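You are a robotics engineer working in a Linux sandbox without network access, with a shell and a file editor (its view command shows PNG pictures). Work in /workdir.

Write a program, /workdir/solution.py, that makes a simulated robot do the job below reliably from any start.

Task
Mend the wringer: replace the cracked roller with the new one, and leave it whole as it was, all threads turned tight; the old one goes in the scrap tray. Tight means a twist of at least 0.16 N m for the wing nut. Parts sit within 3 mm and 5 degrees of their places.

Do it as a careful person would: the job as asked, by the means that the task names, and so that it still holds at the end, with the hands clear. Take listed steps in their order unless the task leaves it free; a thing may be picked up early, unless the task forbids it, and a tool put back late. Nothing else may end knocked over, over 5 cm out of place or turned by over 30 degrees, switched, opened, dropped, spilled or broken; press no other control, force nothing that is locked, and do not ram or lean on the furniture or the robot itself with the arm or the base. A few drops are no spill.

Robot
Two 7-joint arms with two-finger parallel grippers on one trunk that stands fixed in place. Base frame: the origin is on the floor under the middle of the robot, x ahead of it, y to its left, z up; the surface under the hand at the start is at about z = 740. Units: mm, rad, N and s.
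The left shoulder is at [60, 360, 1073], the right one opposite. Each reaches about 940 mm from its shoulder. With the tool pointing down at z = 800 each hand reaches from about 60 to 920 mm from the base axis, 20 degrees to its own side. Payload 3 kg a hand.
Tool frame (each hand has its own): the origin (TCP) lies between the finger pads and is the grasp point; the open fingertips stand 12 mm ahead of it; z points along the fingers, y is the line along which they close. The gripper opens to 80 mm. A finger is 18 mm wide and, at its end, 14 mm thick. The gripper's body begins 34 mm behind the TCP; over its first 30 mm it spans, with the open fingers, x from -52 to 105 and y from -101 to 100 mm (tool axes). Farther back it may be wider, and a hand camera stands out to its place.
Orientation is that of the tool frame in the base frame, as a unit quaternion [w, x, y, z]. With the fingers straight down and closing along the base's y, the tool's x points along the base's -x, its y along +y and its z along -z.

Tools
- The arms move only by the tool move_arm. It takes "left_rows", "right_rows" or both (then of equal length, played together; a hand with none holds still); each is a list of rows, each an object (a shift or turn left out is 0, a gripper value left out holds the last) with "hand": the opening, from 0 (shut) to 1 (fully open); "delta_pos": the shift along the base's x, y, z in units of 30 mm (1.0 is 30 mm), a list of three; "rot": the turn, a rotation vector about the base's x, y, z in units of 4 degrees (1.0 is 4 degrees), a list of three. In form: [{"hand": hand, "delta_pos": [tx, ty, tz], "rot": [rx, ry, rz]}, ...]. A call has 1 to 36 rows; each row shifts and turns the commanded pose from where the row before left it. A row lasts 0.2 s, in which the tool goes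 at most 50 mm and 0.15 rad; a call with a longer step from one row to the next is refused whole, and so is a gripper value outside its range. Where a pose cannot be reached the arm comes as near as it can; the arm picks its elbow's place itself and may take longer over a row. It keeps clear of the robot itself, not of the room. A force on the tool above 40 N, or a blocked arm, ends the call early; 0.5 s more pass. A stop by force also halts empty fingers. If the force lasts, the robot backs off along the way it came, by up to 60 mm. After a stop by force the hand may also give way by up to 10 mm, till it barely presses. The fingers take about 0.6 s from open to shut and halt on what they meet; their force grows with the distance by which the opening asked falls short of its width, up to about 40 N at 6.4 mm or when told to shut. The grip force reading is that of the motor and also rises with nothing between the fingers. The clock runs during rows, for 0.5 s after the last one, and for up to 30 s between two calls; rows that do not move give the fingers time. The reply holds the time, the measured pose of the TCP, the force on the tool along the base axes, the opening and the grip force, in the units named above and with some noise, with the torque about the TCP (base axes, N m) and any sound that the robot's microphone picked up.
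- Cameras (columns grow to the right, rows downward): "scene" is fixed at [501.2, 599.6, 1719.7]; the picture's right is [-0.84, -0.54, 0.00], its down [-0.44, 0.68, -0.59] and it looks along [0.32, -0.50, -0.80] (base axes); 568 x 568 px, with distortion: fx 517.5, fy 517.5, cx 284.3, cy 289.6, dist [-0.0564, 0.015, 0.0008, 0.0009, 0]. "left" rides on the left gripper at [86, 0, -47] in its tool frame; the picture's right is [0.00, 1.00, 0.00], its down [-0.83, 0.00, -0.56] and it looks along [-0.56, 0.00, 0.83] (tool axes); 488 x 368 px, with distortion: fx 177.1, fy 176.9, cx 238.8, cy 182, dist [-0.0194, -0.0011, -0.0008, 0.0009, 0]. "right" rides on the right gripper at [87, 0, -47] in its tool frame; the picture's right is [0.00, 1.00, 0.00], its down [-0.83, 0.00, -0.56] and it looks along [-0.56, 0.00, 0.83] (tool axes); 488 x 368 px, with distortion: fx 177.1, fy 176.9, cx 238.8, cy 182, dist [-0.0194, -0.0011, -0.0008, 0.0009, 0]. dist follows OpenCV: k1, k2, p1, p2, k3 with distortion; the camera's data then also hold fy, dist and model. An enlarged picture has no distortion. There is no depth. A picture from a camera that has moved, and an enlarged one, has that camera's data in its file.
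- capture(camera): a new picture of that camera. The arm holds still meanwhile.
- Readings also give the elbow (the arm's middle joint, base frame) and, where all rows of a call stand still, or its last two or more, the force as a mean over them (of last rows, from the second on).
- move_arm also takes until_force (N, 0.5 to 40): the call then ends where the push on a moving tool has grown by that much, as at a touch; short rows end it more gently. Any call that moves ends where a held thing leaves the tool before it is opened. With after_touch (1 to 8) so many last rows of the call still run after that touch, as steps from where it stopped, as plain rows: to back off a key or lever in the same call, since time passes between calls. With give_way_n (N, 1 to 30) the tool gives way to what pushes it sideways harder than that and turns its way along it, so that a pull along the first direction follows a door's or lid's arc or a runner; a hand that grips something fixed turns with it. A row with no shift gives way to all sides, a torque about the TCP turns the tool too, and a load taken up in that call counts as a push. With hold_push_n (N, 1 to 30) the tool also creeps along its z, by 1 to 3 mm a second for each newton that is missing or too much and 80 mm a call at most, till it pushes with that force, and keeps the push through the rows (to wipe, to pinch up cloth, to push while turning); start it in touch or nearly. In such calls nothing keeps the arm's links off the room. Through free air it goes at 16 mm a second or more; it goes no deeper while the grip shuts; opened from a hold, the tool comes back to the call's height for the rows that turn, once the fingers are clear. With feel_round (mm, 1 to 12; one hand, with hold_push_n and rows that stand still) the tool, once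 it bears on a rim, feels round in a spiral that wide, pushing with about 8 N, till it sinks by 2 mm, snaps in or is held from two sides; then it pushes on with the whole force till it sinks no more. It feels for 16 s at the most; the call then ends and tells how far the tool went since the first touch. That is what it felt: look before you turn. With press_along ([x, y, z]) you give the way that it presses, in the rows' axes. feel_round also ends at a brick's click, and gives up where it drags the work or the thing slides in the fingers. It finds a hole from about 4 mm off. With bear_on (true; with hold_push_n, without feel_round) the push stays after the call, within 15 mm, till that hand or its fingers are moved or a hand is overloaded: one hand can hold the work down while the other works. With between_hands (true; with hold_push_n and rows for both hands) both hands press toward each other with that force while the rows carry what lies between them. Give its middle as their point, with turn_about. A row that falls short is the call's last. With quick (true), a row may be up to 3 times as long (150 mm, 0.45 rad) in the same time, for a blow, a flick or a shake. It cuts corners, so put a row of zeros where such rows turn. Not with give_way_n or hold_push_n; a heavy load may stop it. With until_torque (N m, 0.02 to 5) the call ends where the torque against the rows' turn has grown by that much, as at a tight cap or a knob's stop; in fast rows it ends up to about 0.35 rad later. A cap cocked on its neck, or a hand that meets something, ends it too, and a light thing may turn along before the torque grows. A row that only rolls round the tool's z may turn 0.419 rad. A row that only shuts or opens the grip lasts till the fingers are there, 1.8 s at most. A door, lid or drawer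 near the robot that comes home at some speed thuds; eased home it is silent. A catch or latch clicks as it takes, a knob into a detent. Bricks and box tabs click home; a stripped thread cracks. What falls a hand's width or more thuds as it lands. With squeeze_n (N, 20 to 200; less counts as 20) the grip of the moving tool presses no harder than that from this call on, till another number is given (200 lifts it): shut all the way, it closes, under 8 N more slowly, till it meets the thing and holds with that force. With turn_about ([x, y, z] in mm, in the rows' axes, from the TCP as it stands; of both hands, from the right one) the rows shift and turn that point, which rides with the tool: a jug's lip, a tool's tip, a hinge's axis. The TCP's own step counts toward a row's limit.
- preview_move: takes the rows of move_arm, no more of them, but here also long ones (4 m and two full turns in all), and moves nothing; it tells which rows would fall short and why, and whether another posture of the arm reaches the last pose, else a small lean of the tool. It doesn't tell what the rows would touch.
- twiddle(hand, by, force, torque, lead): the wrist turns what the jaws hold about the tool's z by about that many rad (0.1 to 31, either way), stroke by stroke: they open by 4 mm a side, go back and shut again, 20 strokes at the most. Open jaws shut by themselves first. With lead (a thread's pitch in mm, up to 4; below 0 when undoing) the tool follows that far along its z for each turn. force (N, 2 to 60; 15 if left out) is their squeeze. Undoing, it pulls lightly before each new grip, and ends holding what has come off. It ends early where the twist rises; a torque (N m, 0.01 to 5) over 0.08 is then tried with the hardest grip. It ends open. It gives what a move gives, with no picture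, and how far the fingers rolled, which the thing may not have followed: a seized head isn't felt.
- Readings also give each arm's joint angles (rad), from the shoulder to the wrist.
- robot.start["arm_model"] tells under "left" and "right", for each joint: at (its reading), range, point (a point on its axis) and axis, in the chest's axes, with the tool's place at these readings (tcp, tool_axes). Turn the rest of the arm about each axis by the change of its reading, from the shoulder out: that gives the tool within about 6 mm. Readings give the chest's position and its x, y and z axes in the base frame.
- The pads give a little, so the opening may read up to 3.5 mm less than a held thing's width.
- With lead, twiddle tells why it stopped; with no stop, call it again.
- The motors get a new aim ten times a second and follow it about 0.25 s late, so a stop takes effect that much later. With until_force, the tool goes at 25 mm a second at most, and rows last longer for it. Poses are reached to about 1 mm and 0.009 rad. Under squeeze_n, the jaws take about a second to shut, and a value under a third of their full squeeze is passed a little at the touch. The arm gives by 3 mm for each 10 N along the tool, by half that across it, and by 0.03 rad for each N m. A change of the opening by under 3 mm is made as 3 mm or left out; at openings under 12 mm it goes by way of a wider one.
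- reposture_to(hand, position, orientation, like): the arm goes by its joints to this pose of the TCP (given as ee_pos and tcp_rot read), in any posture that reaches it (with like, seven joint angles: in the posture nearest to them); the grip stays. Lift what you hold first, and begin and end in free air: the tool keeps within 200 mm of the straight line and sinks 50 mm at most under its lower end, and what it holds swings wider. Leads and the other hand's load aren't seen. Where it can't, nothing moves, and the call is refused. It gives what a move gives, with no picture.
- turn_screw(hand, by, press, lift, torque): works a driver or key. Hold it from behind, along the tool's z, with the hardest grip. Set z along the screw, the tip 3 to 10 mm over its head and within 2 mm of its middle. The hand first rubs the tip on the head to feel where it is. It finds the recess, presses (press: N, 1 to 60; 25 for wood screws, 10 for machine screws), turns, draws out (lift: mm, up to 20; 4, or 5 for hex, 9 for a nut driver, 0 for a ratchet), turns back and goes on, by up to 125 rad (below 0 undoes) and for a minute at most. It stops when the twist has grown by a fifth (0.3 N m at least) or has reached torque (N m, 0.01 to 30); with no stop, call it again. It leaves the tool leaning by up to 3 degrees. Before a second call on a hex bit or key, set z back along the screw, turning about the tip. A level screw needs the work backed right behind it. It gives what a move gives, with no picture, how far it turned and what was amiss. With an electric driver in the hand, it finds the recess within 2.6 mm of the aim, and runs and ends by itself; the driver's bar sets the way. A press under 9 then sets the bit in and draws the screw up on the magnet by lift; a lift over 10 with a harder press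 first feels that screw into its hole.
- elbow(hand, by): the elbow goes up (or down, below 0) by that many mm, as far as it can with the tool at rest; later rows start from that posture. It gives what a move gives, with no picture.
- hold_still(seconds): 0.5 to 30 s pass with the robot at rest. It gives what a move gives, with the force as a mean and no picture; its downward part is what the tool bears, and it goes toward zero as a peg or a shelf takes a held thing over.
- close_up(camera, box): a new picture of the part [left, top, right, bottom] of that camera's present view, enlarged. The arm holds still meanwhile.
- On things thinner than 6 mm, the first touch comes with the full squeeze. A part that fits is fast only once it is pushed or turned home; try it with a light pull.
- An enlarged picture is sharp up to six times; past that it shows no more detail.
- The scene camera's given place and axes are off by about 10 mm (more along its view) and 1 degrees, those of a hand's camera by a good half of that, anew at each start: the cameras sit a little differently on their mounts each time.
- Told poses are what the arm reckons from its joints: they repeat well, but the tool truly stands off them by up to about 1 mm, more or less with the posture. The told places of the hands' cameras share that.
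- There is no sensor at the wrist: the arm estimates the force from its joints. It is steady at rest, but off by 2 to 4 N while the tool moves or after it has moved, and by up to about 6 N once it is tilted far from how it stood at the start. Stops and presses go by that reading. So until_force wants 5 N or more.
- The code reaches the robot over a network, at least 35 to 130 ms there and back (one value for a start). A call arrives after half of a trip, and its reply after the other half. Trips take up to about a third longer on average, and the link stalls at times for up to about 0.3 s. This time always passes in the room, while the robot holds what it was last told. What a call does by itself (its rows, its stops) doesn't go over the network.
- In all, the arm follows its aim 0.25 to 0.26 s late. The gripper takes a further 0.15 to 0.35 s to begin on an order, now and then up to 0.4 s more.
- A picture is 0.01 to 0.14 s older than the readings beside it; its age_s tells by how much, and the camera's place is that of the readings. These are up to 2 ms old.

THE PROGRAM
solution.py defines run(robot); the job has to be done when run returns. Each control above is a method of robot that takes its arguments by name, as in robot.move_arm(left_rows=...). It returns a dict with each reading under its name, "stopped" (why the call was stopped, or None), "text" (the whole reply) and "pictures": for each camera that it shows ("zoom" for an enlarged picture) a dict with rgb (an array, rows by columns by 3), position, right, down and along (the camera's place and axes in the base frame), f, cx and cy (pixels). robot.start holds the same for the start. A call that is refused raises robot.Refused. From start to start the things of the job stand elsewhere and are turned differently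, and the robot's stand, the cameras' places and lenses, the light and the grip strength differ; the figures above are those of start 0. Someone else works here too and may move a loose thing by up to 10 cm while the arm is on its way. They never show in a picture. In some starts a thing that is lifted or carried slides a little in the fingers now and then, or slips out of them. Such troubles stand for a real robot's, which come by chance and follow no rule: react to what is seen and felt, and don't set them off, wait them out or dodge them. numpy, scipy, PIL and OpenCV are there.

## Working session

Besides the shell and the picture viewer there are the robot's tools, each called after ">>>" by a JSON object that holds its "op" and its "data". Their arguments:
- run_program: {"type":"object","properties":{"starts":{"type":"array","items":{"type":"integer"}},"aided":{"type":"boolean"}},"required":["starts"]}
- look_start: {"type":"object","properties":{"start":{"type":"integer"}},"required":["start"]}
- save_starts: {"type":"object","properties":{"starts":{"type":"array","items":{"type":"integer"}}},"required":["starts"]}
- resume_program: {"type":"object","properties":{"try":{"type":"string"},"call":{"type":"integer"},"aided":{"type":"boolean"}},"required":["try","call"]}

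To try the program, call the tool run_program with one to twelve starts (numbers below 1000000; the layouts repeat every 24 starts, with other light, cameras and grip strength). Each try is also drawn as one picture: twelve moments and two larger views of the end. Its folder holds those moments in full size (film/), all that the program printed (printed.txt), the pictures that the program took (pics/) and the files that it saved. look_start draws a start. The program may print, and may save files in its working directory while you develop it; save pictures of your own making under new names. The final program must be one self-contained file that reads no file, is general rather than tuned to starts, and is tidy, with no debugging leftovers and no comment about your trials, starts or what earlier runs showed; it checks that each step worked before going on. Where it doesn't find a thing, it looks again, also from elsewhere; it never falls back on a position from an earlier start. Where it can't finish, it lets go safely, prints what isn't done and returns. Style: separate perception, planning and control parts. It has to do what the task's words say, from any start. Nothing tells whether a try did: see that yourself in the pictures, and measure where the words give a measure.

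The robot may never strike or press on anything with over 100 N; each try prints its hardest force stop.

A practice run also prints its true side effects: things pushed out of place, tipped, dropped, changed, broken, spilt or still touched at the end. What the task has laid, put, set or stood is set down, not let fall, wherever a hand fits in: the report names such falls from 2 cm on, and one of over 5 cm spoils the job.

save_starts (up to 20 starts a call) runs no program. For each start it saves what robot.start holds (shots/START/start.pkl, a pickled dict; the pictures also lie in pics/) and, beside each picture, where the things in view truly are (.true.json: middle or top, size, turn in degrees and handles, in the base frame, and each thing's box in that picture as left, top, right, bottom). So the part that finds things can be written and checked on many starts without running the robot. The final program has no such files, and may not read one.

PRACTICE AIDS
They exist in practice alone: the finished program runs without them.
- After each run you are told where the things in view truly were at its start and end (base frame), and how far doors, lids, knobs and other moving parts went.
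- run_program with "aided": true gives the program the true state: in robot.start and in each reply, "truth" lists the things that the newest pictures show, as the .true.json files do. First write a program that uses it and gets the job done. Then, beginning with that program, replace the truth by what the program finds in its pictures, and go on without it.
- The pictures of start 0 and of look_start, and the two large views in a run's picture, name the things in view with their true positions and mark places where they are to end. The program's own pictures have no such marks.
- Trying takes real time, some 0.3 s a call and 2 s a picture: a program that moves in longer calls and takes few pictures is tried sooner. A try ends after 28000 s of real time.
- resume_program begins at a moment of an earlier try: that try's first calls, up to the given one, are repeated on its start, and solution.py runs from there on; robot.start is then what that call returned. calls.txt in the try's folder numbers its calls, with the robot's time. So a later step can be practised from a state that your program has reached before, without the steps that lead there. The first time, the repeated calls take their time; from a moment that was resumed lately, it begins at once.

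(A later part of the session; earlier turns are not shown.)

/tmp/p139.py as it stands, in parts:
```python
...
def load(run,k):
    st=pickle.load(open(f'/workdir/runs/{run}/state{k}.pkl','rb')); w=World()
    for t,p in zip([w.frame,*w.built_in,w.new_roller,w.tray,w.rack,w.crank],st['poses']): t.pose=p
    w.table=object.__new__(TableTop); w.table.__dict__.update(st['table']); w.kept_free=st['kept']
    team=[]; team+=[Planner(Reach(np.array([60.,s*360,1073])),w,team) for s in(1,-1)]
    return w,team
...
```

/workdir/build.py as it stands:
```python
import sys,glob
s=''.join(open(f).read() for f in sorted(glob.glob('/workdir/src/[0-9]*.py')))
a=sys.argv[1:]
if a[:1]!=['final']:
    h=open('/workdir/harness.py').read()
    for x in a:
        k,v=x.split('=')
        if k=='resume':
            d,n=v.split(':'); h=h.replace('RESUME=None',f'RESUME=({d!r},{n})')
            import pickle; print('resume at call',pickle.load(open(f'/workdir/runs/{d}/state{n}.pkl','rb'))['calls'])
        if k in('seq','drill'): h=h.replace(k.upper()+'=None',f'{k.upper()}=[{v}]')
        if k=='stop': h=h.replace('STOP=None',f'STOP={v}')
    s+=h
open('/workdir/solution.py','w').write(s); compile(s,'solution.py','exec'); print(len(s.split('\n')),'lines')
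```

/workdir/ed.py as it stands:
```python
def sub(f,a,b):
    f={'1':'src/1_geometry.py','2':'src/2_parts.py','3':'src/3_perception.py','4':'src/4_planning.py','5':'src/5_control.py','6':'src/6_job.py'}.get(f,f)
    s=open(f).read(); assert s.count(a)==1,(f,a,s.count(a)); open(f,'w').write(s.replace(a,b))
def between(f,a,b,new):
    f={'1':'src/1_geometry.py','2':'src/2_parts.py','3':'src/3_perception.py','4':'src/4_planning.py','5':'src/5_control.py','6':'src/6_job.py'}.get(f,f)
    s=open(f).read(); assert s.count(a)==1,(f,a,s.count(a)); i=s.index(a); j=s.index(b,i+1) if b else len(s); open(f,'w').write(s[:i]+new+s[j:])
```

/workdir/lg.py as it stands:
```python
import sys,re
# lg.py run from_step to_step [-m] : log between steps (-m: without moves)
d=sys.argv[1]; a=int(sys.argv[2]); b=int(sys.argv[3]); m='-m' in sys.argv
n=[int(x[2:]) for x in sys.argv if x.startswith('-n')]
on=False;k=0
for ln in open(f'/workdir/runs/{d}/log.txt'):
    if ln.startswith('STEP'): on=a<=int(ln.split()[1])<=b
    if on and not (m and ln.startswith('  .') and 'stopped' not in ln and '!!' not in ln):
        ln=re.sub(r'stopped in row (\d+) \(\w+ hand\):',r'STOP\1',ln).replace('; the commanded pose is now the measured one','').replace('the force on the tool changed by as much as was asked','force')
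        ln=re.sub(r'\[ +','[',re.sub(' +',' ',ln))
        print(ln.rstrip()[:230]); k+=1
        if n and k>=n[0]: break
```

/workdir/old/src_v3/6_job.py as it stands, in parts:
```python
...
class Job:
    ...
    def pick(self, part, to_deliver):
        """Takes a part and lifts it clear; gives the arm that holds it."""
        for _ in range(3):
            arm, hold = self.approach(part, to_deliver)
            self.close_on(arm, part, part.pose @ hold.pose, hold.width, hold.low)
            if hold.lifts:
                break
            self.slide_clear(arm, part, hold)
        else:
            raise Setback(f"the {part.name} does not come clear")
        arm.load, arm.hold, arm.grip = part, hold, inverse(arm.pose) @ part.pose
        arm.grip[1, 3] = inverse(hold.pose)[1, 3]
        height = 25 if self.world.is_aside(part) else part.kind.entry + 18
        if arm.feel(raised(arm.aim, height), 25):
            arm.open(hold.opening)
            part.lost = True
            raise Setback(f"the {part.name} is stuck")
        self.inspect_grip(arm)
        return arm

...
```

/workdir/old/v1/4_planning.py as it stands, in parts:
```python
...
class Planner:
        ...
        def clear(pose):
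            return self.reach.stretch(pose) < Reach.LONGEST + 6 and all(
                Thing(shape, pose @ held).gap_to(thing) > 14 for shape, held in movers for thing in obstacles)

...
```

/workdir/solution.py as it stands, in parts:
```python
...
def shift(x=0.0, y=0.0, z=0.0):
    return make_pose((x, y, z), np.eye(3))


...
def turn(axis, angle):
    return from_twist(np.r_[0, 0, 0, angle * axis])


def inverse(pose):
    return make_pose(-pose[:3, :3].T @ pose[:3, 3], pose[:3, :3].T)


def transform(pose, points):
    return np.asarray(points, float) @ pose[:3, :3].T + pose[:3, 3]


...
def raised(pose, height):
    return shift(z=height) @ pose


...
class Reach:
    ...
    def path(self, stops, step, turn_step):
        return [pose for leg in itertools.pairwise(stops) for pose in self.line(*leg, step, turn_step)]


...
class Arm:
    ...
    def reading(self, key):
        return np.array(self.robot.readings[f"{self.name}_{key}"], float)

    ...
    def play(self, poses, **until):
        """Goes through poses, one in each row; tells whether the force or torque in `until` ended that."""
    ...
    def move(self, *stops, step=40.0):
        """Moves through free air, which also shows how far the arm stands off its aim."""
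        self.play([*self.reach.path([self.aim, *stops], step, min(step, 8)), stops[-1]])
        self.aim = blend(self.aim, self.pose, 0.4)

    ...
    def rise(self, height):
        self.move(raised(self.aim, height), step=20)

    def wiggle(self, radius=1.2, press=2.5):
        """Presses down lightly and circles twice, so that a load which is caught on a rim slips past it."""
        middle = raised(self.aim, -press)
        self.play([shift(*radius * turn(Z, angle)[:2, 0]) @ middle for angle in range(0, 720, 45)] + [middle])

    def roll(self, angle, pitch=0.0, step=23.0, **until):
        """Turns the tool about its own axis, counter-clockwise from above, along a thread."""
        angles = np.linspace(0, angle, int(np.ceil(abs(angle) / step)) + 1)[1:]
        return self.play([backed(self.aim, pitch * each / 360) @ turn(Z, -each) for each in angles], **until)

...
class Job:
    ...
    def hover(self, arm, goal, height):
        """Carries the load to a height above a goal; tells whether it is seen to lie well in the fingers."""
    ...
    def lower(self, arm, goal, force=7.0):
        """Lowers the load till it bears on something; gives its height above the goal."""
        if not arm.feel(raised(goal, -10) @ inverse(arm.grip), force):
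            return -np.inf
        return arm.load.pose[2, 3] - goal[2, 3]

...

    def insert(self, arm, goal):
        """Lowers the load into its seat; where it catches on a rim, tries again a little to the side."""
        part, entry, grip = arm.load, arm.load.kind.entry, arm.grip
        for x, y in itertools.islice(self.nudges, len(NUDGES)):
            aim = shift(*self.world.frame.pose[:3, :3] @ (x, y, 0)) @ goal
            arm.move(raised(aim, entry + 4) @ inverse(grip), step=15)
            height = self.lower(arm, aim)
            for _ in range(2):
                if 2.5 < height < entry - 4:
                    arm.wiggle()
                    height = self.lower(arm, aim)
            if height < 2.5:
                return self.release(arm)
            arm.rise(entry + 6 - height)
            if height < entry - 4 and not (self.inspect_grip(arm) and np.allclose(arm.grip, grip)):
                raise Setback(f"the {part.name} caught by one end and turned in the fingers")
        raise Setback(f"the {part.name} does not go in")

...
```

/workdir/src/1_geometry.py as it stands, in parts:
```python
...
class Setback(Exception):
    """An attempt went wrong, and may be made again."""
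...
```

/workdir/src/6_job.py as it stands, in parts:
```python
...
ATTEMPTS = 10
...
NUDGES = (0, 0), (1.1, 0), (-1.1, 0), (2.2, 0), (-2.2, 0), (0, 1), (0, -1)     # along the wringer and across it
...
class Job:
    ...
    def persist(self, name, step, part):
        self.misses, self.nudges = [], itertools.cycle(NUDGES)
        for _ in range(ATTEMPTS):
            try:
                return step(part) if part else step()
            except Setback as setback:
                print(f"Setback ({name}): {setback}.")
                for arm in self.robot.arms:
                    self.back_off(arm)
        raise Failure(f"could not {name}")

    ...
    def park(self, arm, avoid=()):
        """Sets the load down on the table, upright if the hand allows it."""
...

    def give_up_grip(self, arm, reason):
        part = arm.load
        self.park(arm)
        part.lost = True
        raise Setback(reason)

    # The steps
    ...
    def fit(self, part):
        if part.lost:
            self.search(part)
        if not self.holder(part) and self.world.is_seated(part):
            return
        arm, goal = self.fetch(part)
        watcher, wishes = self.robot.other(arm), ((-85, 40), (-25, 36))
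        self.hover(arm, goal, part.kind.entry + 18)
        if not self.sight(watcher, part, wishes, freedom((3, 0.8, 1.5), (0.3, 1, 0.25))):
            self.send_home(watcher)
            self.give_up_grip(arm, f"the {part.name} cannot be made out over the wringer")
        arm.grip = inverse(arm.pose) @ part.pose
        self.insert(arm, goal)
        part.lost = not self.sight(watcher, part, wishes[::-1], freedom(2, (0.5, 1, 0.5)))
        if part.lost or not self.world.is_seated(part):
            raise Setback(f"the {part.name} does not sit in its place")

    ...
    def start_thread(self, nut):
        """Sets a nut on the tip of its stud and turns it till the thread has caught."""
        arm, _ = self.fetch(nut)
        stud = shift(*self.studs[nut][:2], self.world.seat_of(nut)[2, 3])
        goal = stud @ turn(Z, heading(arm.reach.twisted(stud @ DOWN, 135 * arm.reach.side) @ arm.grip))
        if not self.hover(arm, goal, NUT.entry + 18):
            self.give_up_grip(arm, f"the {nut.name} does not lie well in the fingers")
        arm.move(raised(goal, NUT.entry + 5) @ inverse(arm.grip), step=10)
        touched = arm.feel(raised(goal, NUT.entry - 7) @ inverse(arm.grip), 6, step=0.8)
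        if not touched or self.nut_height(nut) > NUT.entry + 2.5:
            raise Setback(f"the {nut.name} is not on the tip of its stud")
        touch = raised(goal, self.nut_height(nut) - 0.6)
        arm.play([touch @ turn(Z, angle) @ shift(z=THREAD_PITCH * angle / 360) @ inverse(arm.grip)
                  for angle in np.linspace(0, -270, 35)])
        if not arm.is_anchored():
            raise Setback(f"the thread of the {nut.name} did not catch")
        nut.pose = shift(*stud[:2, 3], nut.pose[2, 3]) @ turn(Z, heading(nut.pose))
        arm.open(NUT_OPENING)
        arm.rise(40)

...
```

```bash
cd /workdir && cat > /tmp/e1.py <<'EOF'
import sys; sys.path.insert(0,'/workdir')
from ed import *
between('5','    def wiggle(','    def roll(','''    def wiggle(self):
        """Presses down lightly and circles twice, so that a load which is caught on a rim slips past it."""
        middle = raised(self.aim, -3)
        self.play([shift(*transform(turn(Z, angle), 3 * X)) @ middle for angle in range(0, 720, 45)] + [middle])

''')
sub('6','''            height = self.lower(arm, aim)
            for _ in range(2):
                if 2.5 < height < entry - 4:
                    arm.wiggle()
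                    height = self.lower(arm, aim)
''','''            height = self.work_in(arm, aim)
''')
sub('6','''    def insert(self, arm, goal):
''','''    def work_in(self, arm, goal):
        """Lowers the load, and wiggles it as long as that takes it deeper; gives its height above the goal."""
        height, before = self.lower(arm, goal), arm.load.kind.entry + 4
        while 2.5 < height < before - 2:
            arm.wiggle()
            height, before = self.lower(arm, goal), height
        return height

    def insert(self, arm, goal):
''')
EOF
python3 /tmp/e1.py; cat > /tmp/wig.py <<'EOF'

_ins=Job.insert
_low=Job.lower
HS=[]
def _lower(self,arm,goal,force=7.0):
    h=_low(self,arm,goal,force); HS.append(round(float(h),1)); return h
Job.lower=_lower
DONE=set()
def _drillinsert(self,arm,goal):
    rng=np.random.default_rng(5); part=arm.load; entry=part.kind.entry
    for k in range(0 if part in DONE else 14):
        DONE.add(part)
        b=rng.uniform(-1,1,3)*(2,1.3,0.4)*(2 if part.kind.round else 1)
        self.hover(arm,goal,entry+8)
        aim=goal@shift(b[0],b[1])@turn(Z,b[2])
        arm.move(raised(aim,entry+4)@inverse(arm.grip),step=15)
        HS.clear(); t0=self.robot.readings['time_s']
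        h=self.work_in(arm,aim)
        print('TRACE',part.name,b.round(2).tolist(),HS,arm.reading('force'),round(self.robot.readings['time_s']-t0))
        arm.rise(entry+8-h)
    self.hover(arm,goal,entry+8)
    _ins(self,arm,goal)
Job.insert=_drillinsert
EOF
python3 build.py resume=053_start165:6 stop=9 && cat /tmp/wig.py >> solution.py
```

```text
resume at call 262
2321 lines
```

>>> {"op": "resume_program", "data": {"try": "053_start165", "call": 262}}

```text
start 165: the program ran to its end; ended at 1536 s after 529 calls; force stops 0; side effects: none; picture: runs/057_start165/film.png
truly, at the start (base frame, mm): new roller middle [684.0, 89.0, 762.0], turned 22.0 degrees; bearing yoke middle [720.0, -100.0, 875.0], turned -90.0 degrees; pressure bar middle [720.0, -100.0, 906.0], turned -90.0 degrees; wing nut middle [720.0, 34.0, 926.0], turned -90.0 degrees; wing nut middle [720.0, -234.0, 926.0], turned -90.0 degrees; cracked roller middle [720.0, -100.0, 844.0], turned -90.0 degrees; scrap top [753.0, -436.0, 744.0], turned 10.0 degrees
truly, at the end (base frame, mm): new roller middle [719.0, -101.0, 843.0], turned 90.0 degrees; bearing yoke middle [720.0, -99.0, 874.0], turned -90.0 degrees; pressure bar middle [720.0, -100.0, 905.0], turned -90.0 degrees; wing nut middle [604.0, 199.0, 751.0], turned 76.0 degrees; wing nut middle [616.0, -306.0, 751.0], turned 180.0 degrees; cracked roller middle [752.0, -436.0, 766.0], turned -170.0 degrees; scrap top [753.0, -436.0, 744.0], turned 10.0 degrees; wringer crank middle [719.0, -118.0, 797.0], turned to -10.2 degrees (shut 0.0, open 360.0); scrap tray middle [753.0, -436.0, 752.0], turned 10.0 degrees
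truly, parts that move: wringer crank turns from 0 (shut) to 360 (open) degrees: 0 at the start, -10.6 to 0 on the way, -10.2 at the end
24.5, 21.6, 18.4, 16.8] [ 2.3  6.4 -4.7] 44
TRACE new roller [1.43, 1.92, -0.44] [35.5, 30.4, 25.5, 20.0, 17.2, 11.5, 8.5, 4.7, 3.0] [ 6.2  1.3 -5.1] 46
TRACE new roller [3.16, 1.94, -0.77] [50.3, 47.7, 44.3, 36.5, 29.6, 27.0, 8.3, 4.4, 2.6] [ 4.2 -0.8 -2. ] 45
TRACE new roller [1.66, -2.59, 0.01] [21.5, 10.0, 2.6, -0.0] [-1.6 -1.8 -2.9] 20
TRACE new roller [-0.51, -1.54, -0.28] [0.0] [ 0.1 -0.2 -2.9] 5
TRACE new roller [2.45, -0.95, -0.56] [33.0, 4.9, 0.0] [ 1.2 -1.2 -3.4] 15
TRACE new roller [1.59, -0.27, 0.48] [0.2] [ 1.3  1.2 -3.4] 5
TRACE bearing yoke [1.22, 0.8, 0.01] [25.6, -2.3] [ 1.6 -3.   0.7] 9
TRACE bearing yoke [-0.86, -1.16, -0.09] [-2.4] [1.  1.1 0.8] 4
TRACE bearing yoke [-0.37, -1.18, -0.36] [-2.5] [2.8 0.7 0.9] 4
TRACE bearing yoke [2.0, 0.4, -0.21] [25.6, -2.4] [ 1.3 -2.3  0.2] 9
TRACE bearing yoke [-0.26, 1.23, 0.32] [9.0, -1.4] [ 5.5  0.7 -0.4] 9
TRACE bearing yoke [1.38, -0.28, -0.01] [27.0, 26.9] [ 1.7 -0.3  0.1] 7
TRACE bearing yoke [0.71, -1.14, 0.04] [27.1, -0.9] [ 0.6 -1.   1.1] 8
TRACE bearing yoke [-0.91, 0.99, -0.35] [-1.2] [1.6 0.  0.7] 3
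TRACE bearing yoke [0.72, 0.96, -0.22] [27.3, -0.9] [ 1.9 -2.9 -0.1] 9
TRACE bearing yoke [1.58, 0.97, -0.39] [25.2, -2.9] [ 5.1 -0.9  0.2] 9
TRACE bearing yoke [0.83, -1.3, 0.0] [25.5, -2.2] [ 1.1 -1.2  0.5] 9
TRACE bearing yoke [-0.25, -0.77, -0.14] [-2.2] [ 1.4 -0.7  0.1] 4
TRACE bearing yoke [1.22, -0.48, -0.28] [25.7, -2.6] [ 1.  -2.1 -0.3] 9
TRACE bearing yoke [0.79, -0.13, 0.24] [25.7, -2.4] [ 2.4 -0.2 -0.4] 9
TRACE pressure bar [1.22, 0.8, 0.01] [14.8, -0.5] [ 1.  -0.5  0.5] 8
TRACE pressure bar [-0.86, -1.16, -0.09] [-0.5] [0.3 0.3 0.3] 3
TRACE pressure bar [-0.37, -1.18, -0.36] [6.8, -0.7] [ 0.   1.1 -0.7] 8
TRACE pressure bar [2.0, 0.4, -0.21] [23.7, 14.0, -1.6] [ 0.4 -1.9  0. ] 13
TRACE pressure bar [-0.26, 1.23, 0.32] [18.5, 6.0, -1.9] [0.7 0.8 0.2] 14
TRACE pressure bar [1.38, -0.28, -0.01] [-2.2] [0.3 0.3 0.9] 4
TRACE pressure bar [0.71, -1.14, 0.04] [4.3, -2.2] [-0.3  0.7  1.2] 9
TRACE pressure bar [-0.91, 0.99, -0.35] [5.8, -2.2] [1.9 0.6 0.4] 9
TRACE pressure bar [0.72, 0.96, -0.22] [12.8, -2.5] [1.7 0.2 0.6] 8
TRACE pressure bar [1.58, 0.97, -0.39] [13.0, -2.5] [ 0.6 -0.8  1.1] 8
TRACE pressure bar [0.83, -1.3, 0.0] [4.0, -2.6] [ 0.5  0.1 -0.6] 9
TRACE pressure bar [-0.25, -0.77, -0.14] [-2.5] [0.6 0.7 0.5] 4
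TRACE pressure bar [1.22, -0.48, -0.28] [12.9, -2.3] [ 0.6 -0.7  0.6] 8
TRACE pressure bar [0.79, -0.13, 0.24] [12.7, -2.4] [ 0.9 -0.2  0.4] 8
The wringer is mended.
```

```bash
cd /workdir && grep  "TRACE\|Setback" runs/057_start165/log.txt | head -18; grep -c "passed its limit" runs/057_start165/log.txt
```

```text
TRACE slide_clear ['left', 'new roller', 44]
TRACE new roller [2.44, 1.6, 0.02] [53.7, 33.5, 27.4, 21.5, 7.8, 5.0, 4.1] [ 6.6  1.5 -5.9] 35
TRACE new roller [-1.71, -2.32, -0.19] [36.2, 28.0, 10.2, 4.2, 2.6] [ 1.6  2.7 -4.3] 25
TRACE new roller [-0.73, -2.36, -0.72] [31.1, 7.5, 4.3, 1.3] [-4.3  0.7 -2.9] 20
TRACE new roller [3.99, 0.79, -0.42] [49.9, 43.7, 41.0, 37.4, 30.7, 23.4, 21.3, 17.7, 15.0, 14.1] [ 0.4 -0.3 -2.9] 49
TRACE new roller [-0.52, 2.47, 0.64] [35.7, 33.2, 31.1, 27.8, 24.8, 22.0, 18.9, 14.6, 11.6, 9.1, 5.9, 4.0] [ 5.8  2.3 -6.2] 61
TRACE new roller [2.75, -0.56, -0.01] [0.5] [-0.4  1.1 -4.2] 5
TRACE new roller [1.41, -2.28, 0.09] [0.3] [-0.6  0.6 -3.8] 5
TRACE new roller [-1.83, 1.97, -0.7] [46.6, 39.9, 35.1, 31.7, 27.2, 24.5, 21.6, 18.4, 16.8] [ 2.3  6.4 -4.7] 44
TRACE new roller [1.43, 1.92, -0.44] [35.5, 30.4, 25.5, 20.0, 17.2, 11.5, 8.5, 4.7, 3.0] [ 6.2  1.3 -5.1] 46
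TRACE new roller [3.16, 1.94, -0.77] [50.3, 47.7, 44.3, 36.5, 29.6, 27.0, 8.3, 4.4, 2.6] [ 4.2 -0.8 -2. ] 45
TRACE new roller [1.66, -2.59, 0.01] [21.5, 10.0, 2.6, -0.0] [-1.6 -1.8 -2.9] 20
TRACE new roller [-0.51, -1.54, -0.28] [0.0] [ 0.1 -0.2 -2.9] 5
TRACE new roller [2.45, -0.95, -0.56] [33.0, 4.9, 0.0] [ 1.2 -1.2 -3.4] 15
TRACE new roller [1.59, -0.27, 0.48] [0.2] [ 1.3  1.2 -3.4] 5
TRACE bearing yoke [1.22, 0.8, 0.01] [25.6, -2.3] [ 1.6 -3.   0.7] 9
TRACE bearing yoke [-0.86, -1.16, -0.09] [-2.4] [1.  1.1 0.8] 4
TRACE bearing yoke [-0.37, -1.18, -0.36] [-2.5] [2.8 0.7 0.9] 4
0
```

```bash
cd /workdir && cat > /tmp/e1.py <<'EOF'
import sys; sys.path.insert(0,'/workdir')
from ed import *
sub('6','''        while 2.5 < height < before - 2:
            arm.wiggle()
            height, before = self.lower(arm, goal), height
''','''        for _ in range(3):
            if 2.5 < height < before - 2:
                arm.wiggle()
                height, before = self.lower(arm, goal), height
''')
EOF
python3 /tmp/e1.py; for d in 053_start170 053_start173; do grep -B14 -A3 "fingers missed" runs/$d/log.txt | sed 's/  */ /g; s/stopped in row.*asked.*/STOP/' | cut -c1-170; echo; done; grep -l "fingers missed the .* wing" runs/0{42,44,48,49,51}_start*/log.txt
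```

```text
 .418 t723 l n2 [769.3 183.5 927.6] y-149.4 F[ 0.2 -1.1 -7.6] Tz0.04 g17.0 j7=-2.18 
 .419 t724 l n1 [769.3 183.5 927.6] y-149.3 F[-2.6 -0.2 0.5] Tz0.04 g17.0 j7=-2.18 
 .420 t725 l n1 [769.3 183.5 927.7] y-149.4 F[1.2 0.8 0. ] Tz0.04 g54.1 j7=-2.18 
 .421 t726 l n4 [770.6 184.1 967.5] y-148.8 F[ 1.4 -0.6 0.8] Tz-0.01 g54.1 j7=-2.18 
 done [770.2 184.1 928.0|-150.5 p-0.0 r-0.0] truth []
STEP 10 screw on the right wing nut call 421 t=726.4
 .422 t733 l n23 [ 560.3 400.3 1089.5] y-0.2 F[ 0. -0.4 -1.7] Tz-0.17 g54.1 j7=-0.08 
 .423 t734 r n1 [ 560.5 -399.7 1090.8] y0.2 F[ 1.8 -0.3 -0.7] Tz-0.07 g40.5 j7=-0.07 
 .424 t737 r n13 [ 675.3 -149.6 821.2] y0.5 F[ 1.5 -1.8 0. ] Tz-0.01 g40.5 j7=0.37 
 fit73 confirm nut q=0.95 [675.5 -149.5 749.8|-179.8 p-0.1 r-0.1] from [675.3 -149.4 749.8|-179.6 p0.1 r-0.3] n1 0.1s
 .426 t739 r n4 [ 675.5 -149.8 784. ] y0.5 F[-0.2 -0.7 0.1] Tz0.05 g40.5 j7=0.37 
 .427 t742 r n14 [ 675.9 -149.3 752.3] y0.5 F[ 1.3 -1.5 -1.2] Tz0.04 g40.5 j7=0.38 STOP
 .428 t744 r n2 [ 675.1 -149.8 752.3] y0.5 F[ 1.4 -1.2 -1.3] Tz0.03 g40.5 j7=0.38 
 .429 t745 r n1 [ 675.1 -149.9 753.3] y-0.1 F[ 2.2 -0.4 0.7] Tz0.01 g0.0 j7=0.39 
Setback (screw on the right wing nut): the fingers missed the right wing nut.
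 .430 t746 r n1 [ 675.1 -149.9 753.3] y-0.1 F[ 2.2 -0.4 0.6] Tz0.00 g54.1 j7=0.39 
 .431 t747 r n4 [ 674.9 -150.1 798. ] y-0.1 F[ 2.4 0.5 -0.7] Tz-0.06 g54.1 j7=0.38 
 .433 t750 r n8 [ 613.7 -151.9 966.6] y-0.0 F[ 2.7 -0.7 0. ] Tz-0.06 g54.1 j7=0.35 

 .389 t688 l n6 [719.1 49.1 980.1] y-90.2 F[-0.2 0.9 0.3] Tz-0.08 g45.6 j7=-0.97 
 .391 t689 r n4 [ 584.6 -121.7 1062. ] y25.1 F[ 0.2 -0.9 -1. ] Tz0.16 g55.3 j7=-0.02 
 .394 t693 r n12 [ 710.4 -127.8 1014.4] y85.0 F[-0.6 -0.8 -1.6] Tz0.08 g55.3 j7=-1.31 
 fit76 sight bar q=0.93 [720.5 51.3 905.8|90.0 p0.1 r0.6] from [719.4 50.7 906.2|90.0 p0.9 r-0.2] n1 0.2s
 done [720.5 51.3 905.8|90.0 p0.1 r0.6] truth []
STEP 9 screw on the left wing nut call 395 t=692.8
 .396 t698 r n17 [ 559.7 -399.5 1089.6] y0.0 F[ 1.6 1.3 -2.9] Tz0.10 g55.3 j7=-0.07 
 .397 t699 l n1 [719.2 49.2 979.8] y-90.2 F[-0.5 0.3 0.4] Tz-0.05 g39.6 j7=-0.97 
 .398 t702 l n13 [614.1 271.1 821.5] y-30.2 F[0. 1.6 1. ] Tz-0.03 g39.6 j7=-0.24 
 fit77 confirm nut q=0.94 [614.5 270.4 750.0|-30.2 p-0.0 r0.2] from [614.7 270.9 749.7|-30.0 p-0.0 r0.2] n1 0.1s
 .400 t704 l n4 [614.4 270.4 783.3] y-30.2 F[-1. 1.1 0.9] Tz-0.03 g39.6 j7=-0.21 
 .401 t708 l n14 [614.3 270.3 751.8] y-30.1 F[-1. 1.9 2.6] Tz-0.07 g39.6 j7=-0.21 STOP
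 .402 t708 l n2 [614.4 270.7 752.8] y-30.1 F[-1.9 0.8 0.9] Tz-0.06 g39.6 j7=-0.20 
 .403 t710 l n1 [614.4 270.6 752.8] y-30.1 F[-2. 0.7 0.9] Tz-0.06 g0.0 j7=-0.20 
Setback (screw on the left wing nut): the fingers missed the left wing nut.
 .404 t711 l n1 [614.3 270.7 752.8] y-30.1 F[-2. 0.7 0.9] Tz-0.06 g53.6 j7=-0.20 
 .405 t713 l n4 [614.2 270.4 797.4] y-30.1 F[-1.2 1.4 0.8] Tz-0.01 g53.6 j7=-0.22 
 .407 t715 l n8 [549. 273. 981.6] y-0.1 F[-1.9 2.6 0.8] Tz-0.11 g53.6 j7=0.16 

runs/042_start124/log.txt
runs/044_start117/log.txt
runs/051_start159/log.txt
```

```bash
cd /workdir && for d in 053_start170 053_start173 051_start159 044_start117 042_start124; do grep -B5 -A28 -m1 "fingers missed the .* wing" runs/$d/log.txt | grep -v "^  \.[0-9]* t[0-9]* . n[0-9]* .* g5[34]" | sed 's/  */ /g; s/stopped in row.*asked.*/STOP/' | cut -c1-150 | head -16; echo; done
```

```text
 fit73 confirm nut q=0.95 [675.5 -149.5 749.8|-179.8 p-0.1 r-0.1] from [675.3 -149.4 749.8|-179.6 p0.1 r-0.3] n1 0.1s
 .426 t739 r n4 [ 675.5 -149.8 784. ] y0.5 F[-0.2 -0.7 0.1] Tz0.05 g40.5 j7=0.37 
 .427 t742 r n14 [ 675.9 -149.3 752.3] y0.5 F[ 1.3 -1.5 -1.2] Tz0.04 g40.5 j7=0.38 STOP
 .428 t744 r n2 [ 675.1 -149.8 752.3] y0.5 F[ 1.4 -1.2 -1.3] Tz0.03 g40.5 j7=0.38 
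 .429 t745 r n1 [ 675.1 -149.9 753.3] y-0.1 F[ 2.2 -0.4 0.7] Tz0.01 g0.0 j7=0.39 
Setback (screw on the right wing nut): the fingers missed the right wing nut.
 fit74 sightings nut q=0.93 [658.4 -96.0 748.5|-176.8 p-0.2 r0.2] from [655.5 -97.5 750.8|140.0 p0.0 r0.0] n6 0.5s
 fit75 sightings nut q=0.31 [654.9 -95.0 748.9|-160.8 p-2.7 r87.3] from [655.5 -97.5 748.8|140.0 p0.0 r90.0] n12 1.0s
 fit76 sightings nut q=0.29 [661.1 -99.6 743.2|-16.7 p18.7 r54.1] from [655.5 -97.5 747.4|140.0 p0.0 r58.0] n12 0.9s
 fit77 sightings nut q=0.34 [697.2 -239.8 751.4|-174.4 p-1.0 r-0.2] from [701.5 -245.5 750.8|140.0 p0.0 r0.0] n6 0.4s
 fit78 sightings nut q=0.24 [694.5 -238.5 747.5|-172.1 p-9.2 r80.8] from [701.5 -245.5 748.8|140.0 p0.0 r90.0] n12 0.8s
 fit79 sightings nut q=0.25 [700.4 -242.2 747.0|19.7 p0.5 r58.5] from [701.5 -245.5 747.4|140.0 p0.0 r58.0] n12 0.7s
 fit80 sightings nut q=0.36 [636.2 -254.7 752.0|-131.5 p1.4 r-0.2] from [651.5 -251.5 750.8|160.0 p0.0 r0.0] n6 0.5s
 fit81 sightings nut q=0.39 [638.9 -258.2 748.5|36.3 p0.4 r89.2] from [651.5 -251.5 748.8|160.0 p0.0 r90.0] n12 0.8s
 fit82 sightings nut q=0.41 [634.5 -268.0 745.2|67.2 p6.8 r57.6] from [651.5 -251.5 747.4|160.0 p0.0 r58.0] n12 0.8s
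 fit83 sightings nut q=0.44 [763.0 -234.4 750.6|-174.5 p-1.4 r0.1] from [761.5 -239.5 750.8|40.0 p0.0 r0.0] n6 0.4s

 fit77 confirm nut q=0.94 [614.5 270.4 750.0|-30.2 p-0.0 r0.2] from [614.7 270.9 749.7|-30.0 p-0.0 r0.2] n1 0.1s
 .400 t704 l n4 [614.4 270.4 783.3] y-30.2 F[-1. 1.1 0.9] Tz-0.03 g39.6 j7=-0.21 
 .401 t708 l n14 [614.3 270.3 751.8] y-30.1 F[-1. 1.9 2.6] Tz-0.07 g39.6 j7=-0.21 STOP
 .402 t708 l n2 [614.4 270.7 752.8] y-30.1 F[-1.9 0.8 0.9] Tz-0.06 g39.6 j7=-0.20 
 .403 t710 l n1 [614.4 270.6 752.8] y-30.1 F[-2. 0.7 0.9] Tz-0.06 g0.0 j7=-0.20 
Setback (screw on the left wing nut): the fingers missed the left wing nut.
 fit78 sightings nut q=0.97 [630.2 342.6 747.6|141.3 p0.3 r-0.6] from [624.5 344.4 750.7|120.0 p0.0 r0.0] n6 0.5s
 fit79 sightings nut q=0.36 [630.5 344.8 747.3|118.0 p2.4 r87.4] from [624.5 344.4 748.7|120.0 p0.0 r90.0] n12 0.9s
 fit80 sightings nut q=0.48 [631.3 344.0 744.4|129.6 p-2.3 r58.3] from [624.5 344.4 747.4|120.0 p0.0 r58.0] n12 0.9s
 fit81 sightings nut q=0.28 [503.9 37.5 749.3|97.6 p0.1 r-0.8] from [494.5 24.4 750.7|60.0 p0.0 r0.0] n6 0.5s
 fit82 sightings nut q=0.29 [508.2 21.1 749.4|-91.3 p2.4 r87.6] from [494.5 24.4 748.7|60.0 p0.0 r90.0] n12 0.8s
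 fit83 sightings nut q=0.36 [495.7 30.5 735.4|168.9 p8.2 r56.8] from [494.5 24.4 747.4|60.0 p0.0 r58.0] n12 0.8s
 fit84 <genexpr> nut q=0.90 [627.8 341.1 752.4|140.7 p1.3 r0.7] from [630.2 342.6 747.6|141.3 p0.3 r-0.6] n1 0.1s
 .414 t726 l n1 [629.3 355.8 856.4] y-70.2 F[-0.4 1.2 0.7] Tz-0.05 g39.6 j7=-1.08 
 .415 t728 l n7 [628.8 340.1 822.2] y-39.5 F[-0.9 1.5 2. ] Tz-0.03 g39.6 j7=-0.56 
 fit85 confirm nut q=0.94 [629.0 340.3 750.7|141.3 p0.6 r0.0] from [627.8 341.1 750.9|140.7 p1.3 r-0.0] n1 0.1s

 .523 t896 r n12 [ 614.3 -162.6 822.2] y0.5 F[-0.9 -3.3 -0.4] Tz0.02 g40.1 j7=0.27 
 fit141 confirm nut q=0.98 [615.7 -163.8 750.4|-179.7 p-0.0 r0.1] from [615.5 -163.4 750.3|-179.7 p-0.2 r-0.1] n1 0.1s
 .525 t898 r n4 [ 615.3 -163.2 784.5] y0.5 F[-0.7 -2.9 1.7] Tz0.08 g40.1 j7=0.26 
 .526 t901 r n14 [ 615.6 -163.1 752.5] y0.5 F[-2.1 -3.5 7. ] Tz0.04 g40.1 j7=0.26 
 .527 t902 r n1 [ 615.5 -163.5 752.6] y0.5 F[ 1.1 -1.7 1.6] Tz-0.11 g32.1 j7=0.26 stopped in row 1 (right hand): the force on the tool passed its limi
Setback (screw on the right wing nut): the fingers missed the right wing nut.
 fit142 sightings nut q=0.54 [704.4 -269.6 748.5|83.4 p4.0 r0.8] from [711.7 -247.8 751.0|40.0 p0.0 r0.0] n6 0.4s
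 fit143 sightings nut q=0.59 [712.7 -244.0 748.7|98.6 p11.3 r78.7] from [711.7 -247.8 749.0|40.0 p0.0 r90.0] n12 0.7s
 fit144 sightings nut q=0.65 [713.4 -253.6 745.0|28.0 p-21.6 r49.4] from [711.7 -247.8 747.7|40.0 p0.0 r58.0] n12 0.6s
 fit145 sightings nut q=0.94 [616.0 -163.8 749.5|-180.0 p-0.2 r-0.4] from [613.7 -163.8 751.0|140.0 p0.0 r0.0] n6 0.5s
 fit146 sightings nut q=0.34 [614.9 -161.4 749.3|173.9 p-6.1 r83.9] from [613.7 -163.8 749.0|140.0 p0.0 r90.0] n12 0.9s
 fit147 sightings nut q=0.39 [620.4 -159.3 735.7|170.1 p-13.9 r56.3] from [613.7 -163.8 747.7|140.0 p0.0 r58.0] n12 0.8s
 fit148 sightings nut q=0.36 [502.4 83.2 748.8|64.7 p1.0 r-2.0] from [499.7 80.2 751.0|60.0 p0.0 r0.0] n6 0.5s
 fit149 sightings nut q=0.33 [491.1 76.6 753.6|91.8 p-19.2 r70.8] from [499.7 80.2 749.0|60.0 p0.0 r90.0] n12 0.8s
 fit150 sightings nut q=0.37 [498.2 73.4 750.2|-50.9 p1.0 r59.2] from [499.7 80.2 747.7|60.0 p0.0 r58.0] n12 0.8s
 fit151 sightings nut q=0.37 [500.6 -289.7 751.0|117.6 p-0.1 r-0.6] from [497.7 -291.8 751.0|60.0 p0.0 r0.0] n6 0.5s

 .437 t769 r n10 [ 614.2 -307.2 824. ] y0.2 F[3.1 0.2 2.6] Tz0.14 g39.6 j7=0.15 
 fit73 confirm nut q=0.92 [615.0 -307.9 751.0|-0.2 p0.2 r0.2] from [615.3 -307.2 750.9|0.0 p0.0 r0.5] n1 0.1s
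 .439 t771 r n4 [ 614.6 -307.8 786.2] y0.2 F[1.1 0.2 0.6] Tz0.00 g39.6 j7=0.17 
 .440 t774 r n15 [ 615. -307.7 752.2] y-0.3 F[-1. 0.9 4.3] Tz0.15 g39.6 j7=0.20 
 .441 t776 r n1 [ 615.1 -306.3 752.3] y-0.3 F[0.7 3.1 3.9] Tz0.15 g0.0 j7=0.20 
Setback (screw on the right wing nut): the fingers missed the right wing nut.
 fit74 sightings nut q=0.75 [544.2 -343.0 749.9|-175.1 p0.2 r0.6] from [541.0 -343.9 752.1|40.0 p0.0 r0.0] n6 0.6s
 fit75 sightings nut q=0.31 [545.6 -340.1 751.2|137.6 p21.1 r68.9] from [541.0 -343.9 750.1|40.0 p0.0 r90.0] n12 1.1s
 fit76 sightings nut q=0.35 [543.1 -339.0 741.5|-152.7 p6.5 r56.2] from [541.0 -343.9 748.8|40.0 p0.0 r58.0] n12 1.0s
 fit77 sightings nut q=0.39 [680.1 -399.6 751.2|63.0 p2.7 r0.9] from [685.0 -403.9 752.1|40.0 p0.0 r0.0] n6 0.4s
 fit78 sightings nut q=0.40 [675.1 -399.4 749.0|-18.8 p14.0 r76.0] from [685.0 -403.9 750.1|40.0 p0.0 r90.0] n12 1.0s
 fit79 sightings nut q=0.51 [686.1 -398.1 749.2|30.9 p22.7 r48.8] from [685.0 -403.9 748.8|40.0 p0.0 r58.0] n12 0.8s
 fit80 sightings nut q=0.43 [725.9 -391.1 751.2|-120.1 p-2.4 r-0.5] from [729.0 -395.9 752.1|160.0 p0.0 r0.0] n6 0.4s
 fit81 sightings nut q=0.40 [721.2 -388.2 747.0|11.4 p22.3 r67.7] from [729.0 -395.9 750.1|160.0 p0.0 r90.0] n12 0.8s
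 fit82 sightings nut q=0.44 [729.2 -394.1 742.3|31.4 p19.3 r51.6] from [729.0 -395.9 748.8|160.0 p0.0 r58.0] n12 0.9s
 fit83 sightings nut q=0.41 [657.3 -403.1 752.6|-168.8 p-1.2 r-1.2] from [659.0 -407.9 752.1|160.0 p0.0 r0.0] n6 0.4s

 fit70 confirm nut q=0.95 [663.4 215.6 749.5|-59.6 p0.1 r-0.0] from [663.3 215.9 750.1|-59.4 p-0.2 r0.1] n1 0.1s
 .377 t662 l n4 [663.3 215.5 783.5] y-59.7 F[-0.7 3.2 -0.2] Tz-0.05 g40.0 j7=-0.68 
 .378 t666 l n14 [663.6 215.4 751.4] y-59.8 F[-0.5 1.8 1.4] Tz0.22 g40.0 j7=-0.67 STOP
 .379 t667 l n2 [663.5 215.9 752.6] y-59.8 F[-0.3 1.9 0.8] Tz0.19 g40.0 j7=-0.67 
 .380 t669 l n1 [663.5 215.9 752.6] y-59.8 F[-0.2 1.9 0.9] Tz0.18 g0.0 j7=-0.67 
Setback (screw on the left wing nut): the fingers missed the left wing nut.
 fit71 sightings nut q=0.98 [655.4 269.9 747.6|126.8 p0.8 r-0.5] from [653.4 269.6 750.7|80.0 p0.0 r0.0] n6 0.5s
 fit72 sightings nut q=0.35 [655.2 260.9 748.3|9.5 p26.1 r63.8] from [653.4 269.6 748.7|80.0 p0.0 r90.0] n12 0.8s
 fit73 sightings nut q=0.60 [657.6 271.1 743.0|123.3 p-6.6 r54.0] from [653.4 269.6 747.4|80.0 p0.0 r58.0] n12 0.8s
 fit74 sightings nut q=0.29 [551.0 -28.8 750.4|118.3 p1.9 r0.3] from [545.4 -26.4 750.7|60.0 p0.0 r0.0] n6 0.5s
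 fit75 sightings nut q=0.28 [539.3 -22.1 747.9|117.4 p0.7 r89.2] from [545.4 -26.4 748.7|60.0 p0.0 r90.0] n12 0.7s
 fit76 sightings nut q=0.28 [549.4 -23.5 734.7|-174.0 p-1.4 r57.0] from [545.4 -26.4 747.4|60.0 p0.0 r58.0] n12 0.7s
 fit77 sightings nut q=0.27 [550.2 464.5 750.9|64.5 p0.5 r0.4] from [547.4 461.6 750.7|60.0 p0.0 r0.0] n6 0.4s
 fit78 sightings nut q=0.36 [541.6 470.8 749.9|83.1 p12.0 r77.9] from [547.4 461.6 748.7|60.0 p0.0 r90.0] n12 0.8s
 fit79 sightings nut q=0.32 [547.2 456.2 739.8|5.3 p0.2 r57.3] from [547.4 461.6 747.4|60.0 p0.0 r58.0] n12 0.9s
 fit80 sightings nut q=0.29 [550.2 332.0 750.2|107.6 p-0.3 r-0.7] from [547.4 337.6 750.7|60.0 p0.0 r0.0] n6 0.5s
```

```bash
cd /workdir && cat > /tmp/e1.py <<'EOF'
import sys; sys.path.insert(0,'/workdir')
from ed import *
sub('6','''        self.misses, self.nudges = [], itertools.cycle(NUDGES)
        for _ in range(ATTEMPTS):
            try:
                return step''','''        """Tries a step till it works. After every third setback, what a hand holds is gripped anew."""
        self.misses, self.nudges = [], itertools.cycle(NUDGES)
        for setbacks in range(ATTEMPTS):
            try:
                for arm in self.robot.arms:
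                    if arm.load and setbacks % 3 == 0:
                        self.give_up_grip(arm)
                return step''')
sub('6','''    def give_up_grip(self, arm, reason):
        part = arm.load
        self.park(arm)
        part.lost = True
        raise Setback(reason)
''','''    def give_up_grip(self, arm):
        """Sets the load down, so that it is looked for and gripped anew."""
        part = arm.load
        self.park(arm)
        part.lost = True
''')
sub('6','''            self.give_up_grip(arm, f"the {part.name} cannot be made out over the wringer")
''','''            self.give_up_grip(arm)
            raise Setback(f"the {part.name} cannot be made out over the wringer")
''')
sub('6','''            self.give_up_grip(arm, f"the {nut.name} does not lie well in the fingers")
''','''            self.give_up_grip(arm)
            raise Setback(f"the {nut.name} does not lie well in the fingers")
''')
EOF
python3 /tmp/e1.py; python3 build.py resume=053_start171:8 stop=9
```

```text
resume at call 378
2328 lines
```

>>> {"op": "resume_program", "data": {"try": "053_start171", "call": 378}}

```text
start 171: the program ran to its end; ended at 759 s after 40 calls; force stops 0; side effects: none; picture: runs/058_start171/film.png
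truly, at the start (base frame, mm): new roller middle [701.0, 194.0, 762.0], turned 10.0 degrees; bearing yoke middle [720.0, 0.0, 875.0], turned -90.0 degrees; pressure bar middle [720.0, 0.0, 906.0], turned -90.0 degrees; wing nut middle [720.0, 134.0, 926.0], turned -90.0 degrees; wing nut middle [720.0, -134.0, 926.0], turned -90.0 degrees; cracked roller middle [720.0, 0.0, 844.0], turned -90.0 degrees; scrap top [860.0, -235.0, 744.0], turned 30.0 degrees; wringer crank middle [720.0, -18.0, 797.0], turned to 0.0 degrees (shut 0.0, open 360.0)
truly, at the end (base frame, mm): new roller middle [721.0, 0.0, 844.0], turned 90.0 degrees; bearing yoke middle [720.0, 0.0, 875.0], turned 90.0 degrees; pressure bar middle [720.0, 0.0, 906.0], turned -90.0 degrees; wing nut middle [615.0, 317.0, 751.0], turned 120.0 degrees; wing nut middle [614.0, -213.0, 751.0], turned 0.0 degrees; cracked roller middle [851.0, -238.0, 766.0], turned -150.0 degrees; scrap top [860.0, -235.0, 744.0], turned 30.0 degrees; wringer crank middle [720.0, -18.0, 797.0], turned to 0.0 degrees (shut 0.0, open 360.0); scrap tray middle [860.0, -235.0, 752.0], turned 30.0 degrees
truly, parts that move: wringer crank turns from 0 (shut) to 360 (open) degrees: 0 at the start, 0 to 0 on the way, 0 at the end
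The wringer is mended.
```

```bash
cd /workdir && python3 lg.py 058_start171 8 8 -m | cut -c1-170 | head -40
```

```text
STEP 8 fit the pressure bar call 378 t=695.2
 fit1 confirm bar q=0.41 [674.4 -446.6 749.2|119.9 p-0.3 r0.1] from [688.8 -438.6 748.8|119.7 p-0.3 r0.0] n1 0.1s
 preview ['stopped', 'every row is in reach', 'pictures'] every row is in reach
 fit2 sightings bar q=0.97 [703.4 -497.9 748.3|119.7 p-0.2 r-1.1] from [704.8 -502.6 747.9|120.0 p0.0 r0.0] n1 0.1s
 fit3 sightings bar q=0.52 [694.4 -34.1 749.2|89.9 p0.2 r-1.8] from [688.8 -42.6 747.9|88.0 p0.0 r0.0] n1 0.1s
 fit4 sightings bar q=0.16 [617.6 -392.6 748.3|35.2 p-0.3 r0.6] from [624.8 -410.6 747.9|40.0 p0.0 r0.0] n1 0.1s
 fit5 sightings bar q=0.33 [694.9 -101.3 747.9|91.1 p2.2 r-1.3] from [704.8 -94.6 747.9|104.0 p0.0 r0.0] n1 0.1s
 fit6 <genexpr> bar q=0.95 [703.6 -497.8 748.2|119.7 p-0.2 r-1.3] from [703.4 -497.9 748.3|119.7 p-0.2 r-1.1] n1 0.2s
 fit7 confirm bar q=0.98 [704.0 -498.4 749.2|119.7 p-0.4 r0.0] from [703.6 -497.8 748.4|119.7 p-0.2 r0.0] n1 0.1s
 fit8 inspect_grip bar q=1.00 [703.9 -497.8 773.4|119.7 p0.1 r-0.0] from [704.4 -498.2 773.9|119.7 p-0.4 r-0.0] n5 0.5s
 fit9 inspect_grip bar q=1.00 [720.0 -0.9 946.7|89.9 p0.6 r-0.2] from [720.2 -0.4 947.3|89.9 p-0.0 r-0.2] n5 0.5s
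 fit10 sight bar q=0.99 [719.7 -0.9 947.0|89.9 p0.4 r-0.2] from [719.9 -0.3 947.4|89.8 p-0.0 r-0.1] n1 0.2s
 fit11 sight bar q=0.99 [719.7 -0.9 947.0|89.9 p0.4 r-0.2] from [719.9 2.7 947.4|89.8 p-0.0 r-0.1] n1 0.2s
 fit12 sight bar q=0.99 [719.7 -0.9 947.0|90.0 p0.4 r-0.2] from [719.9 -3.3 947.4|89.8 p-0.0 r-0.1] n1 0.2s
 .410 t751 r n15 [721.2 0.2 912.1] y89.8 F[2.8 -3. 1.7] Tz0.09 g33.5 j7=-0.99 STOP13 force; the commanded pose now lies on the row's line, as far along as
 fit13 sight bar q=0.98 [720.5 -0.3 905.5|89.9 p0.1 r-0.7] from [721.0 -0.3 906.5|89.9 p0.2 r0.1] n1 0.2s
 fit14 sight bar q=0.98 [720.5 -0.3 905.5|89.9 p0.1 r-0.6] from [721.0 2.7 906.5|89.9 p0.2 r0.1] n1 0.2s
 fit15 sight bar q=0.98 [720.5 -0.3 905.5|89.9 p0.1 r-0.7] from [721.0 -3.3 906.5|89.9 p0.2 r0.1] n1 0.2s
 done [720.5 -0.3 905.5|89.9 p0.1 r-0.6] truth []
The wringer is mended.
```

```bash
cd /workdir && cp -r src old/src_v11 && python3 build.py
```

```text
2328 lines
```

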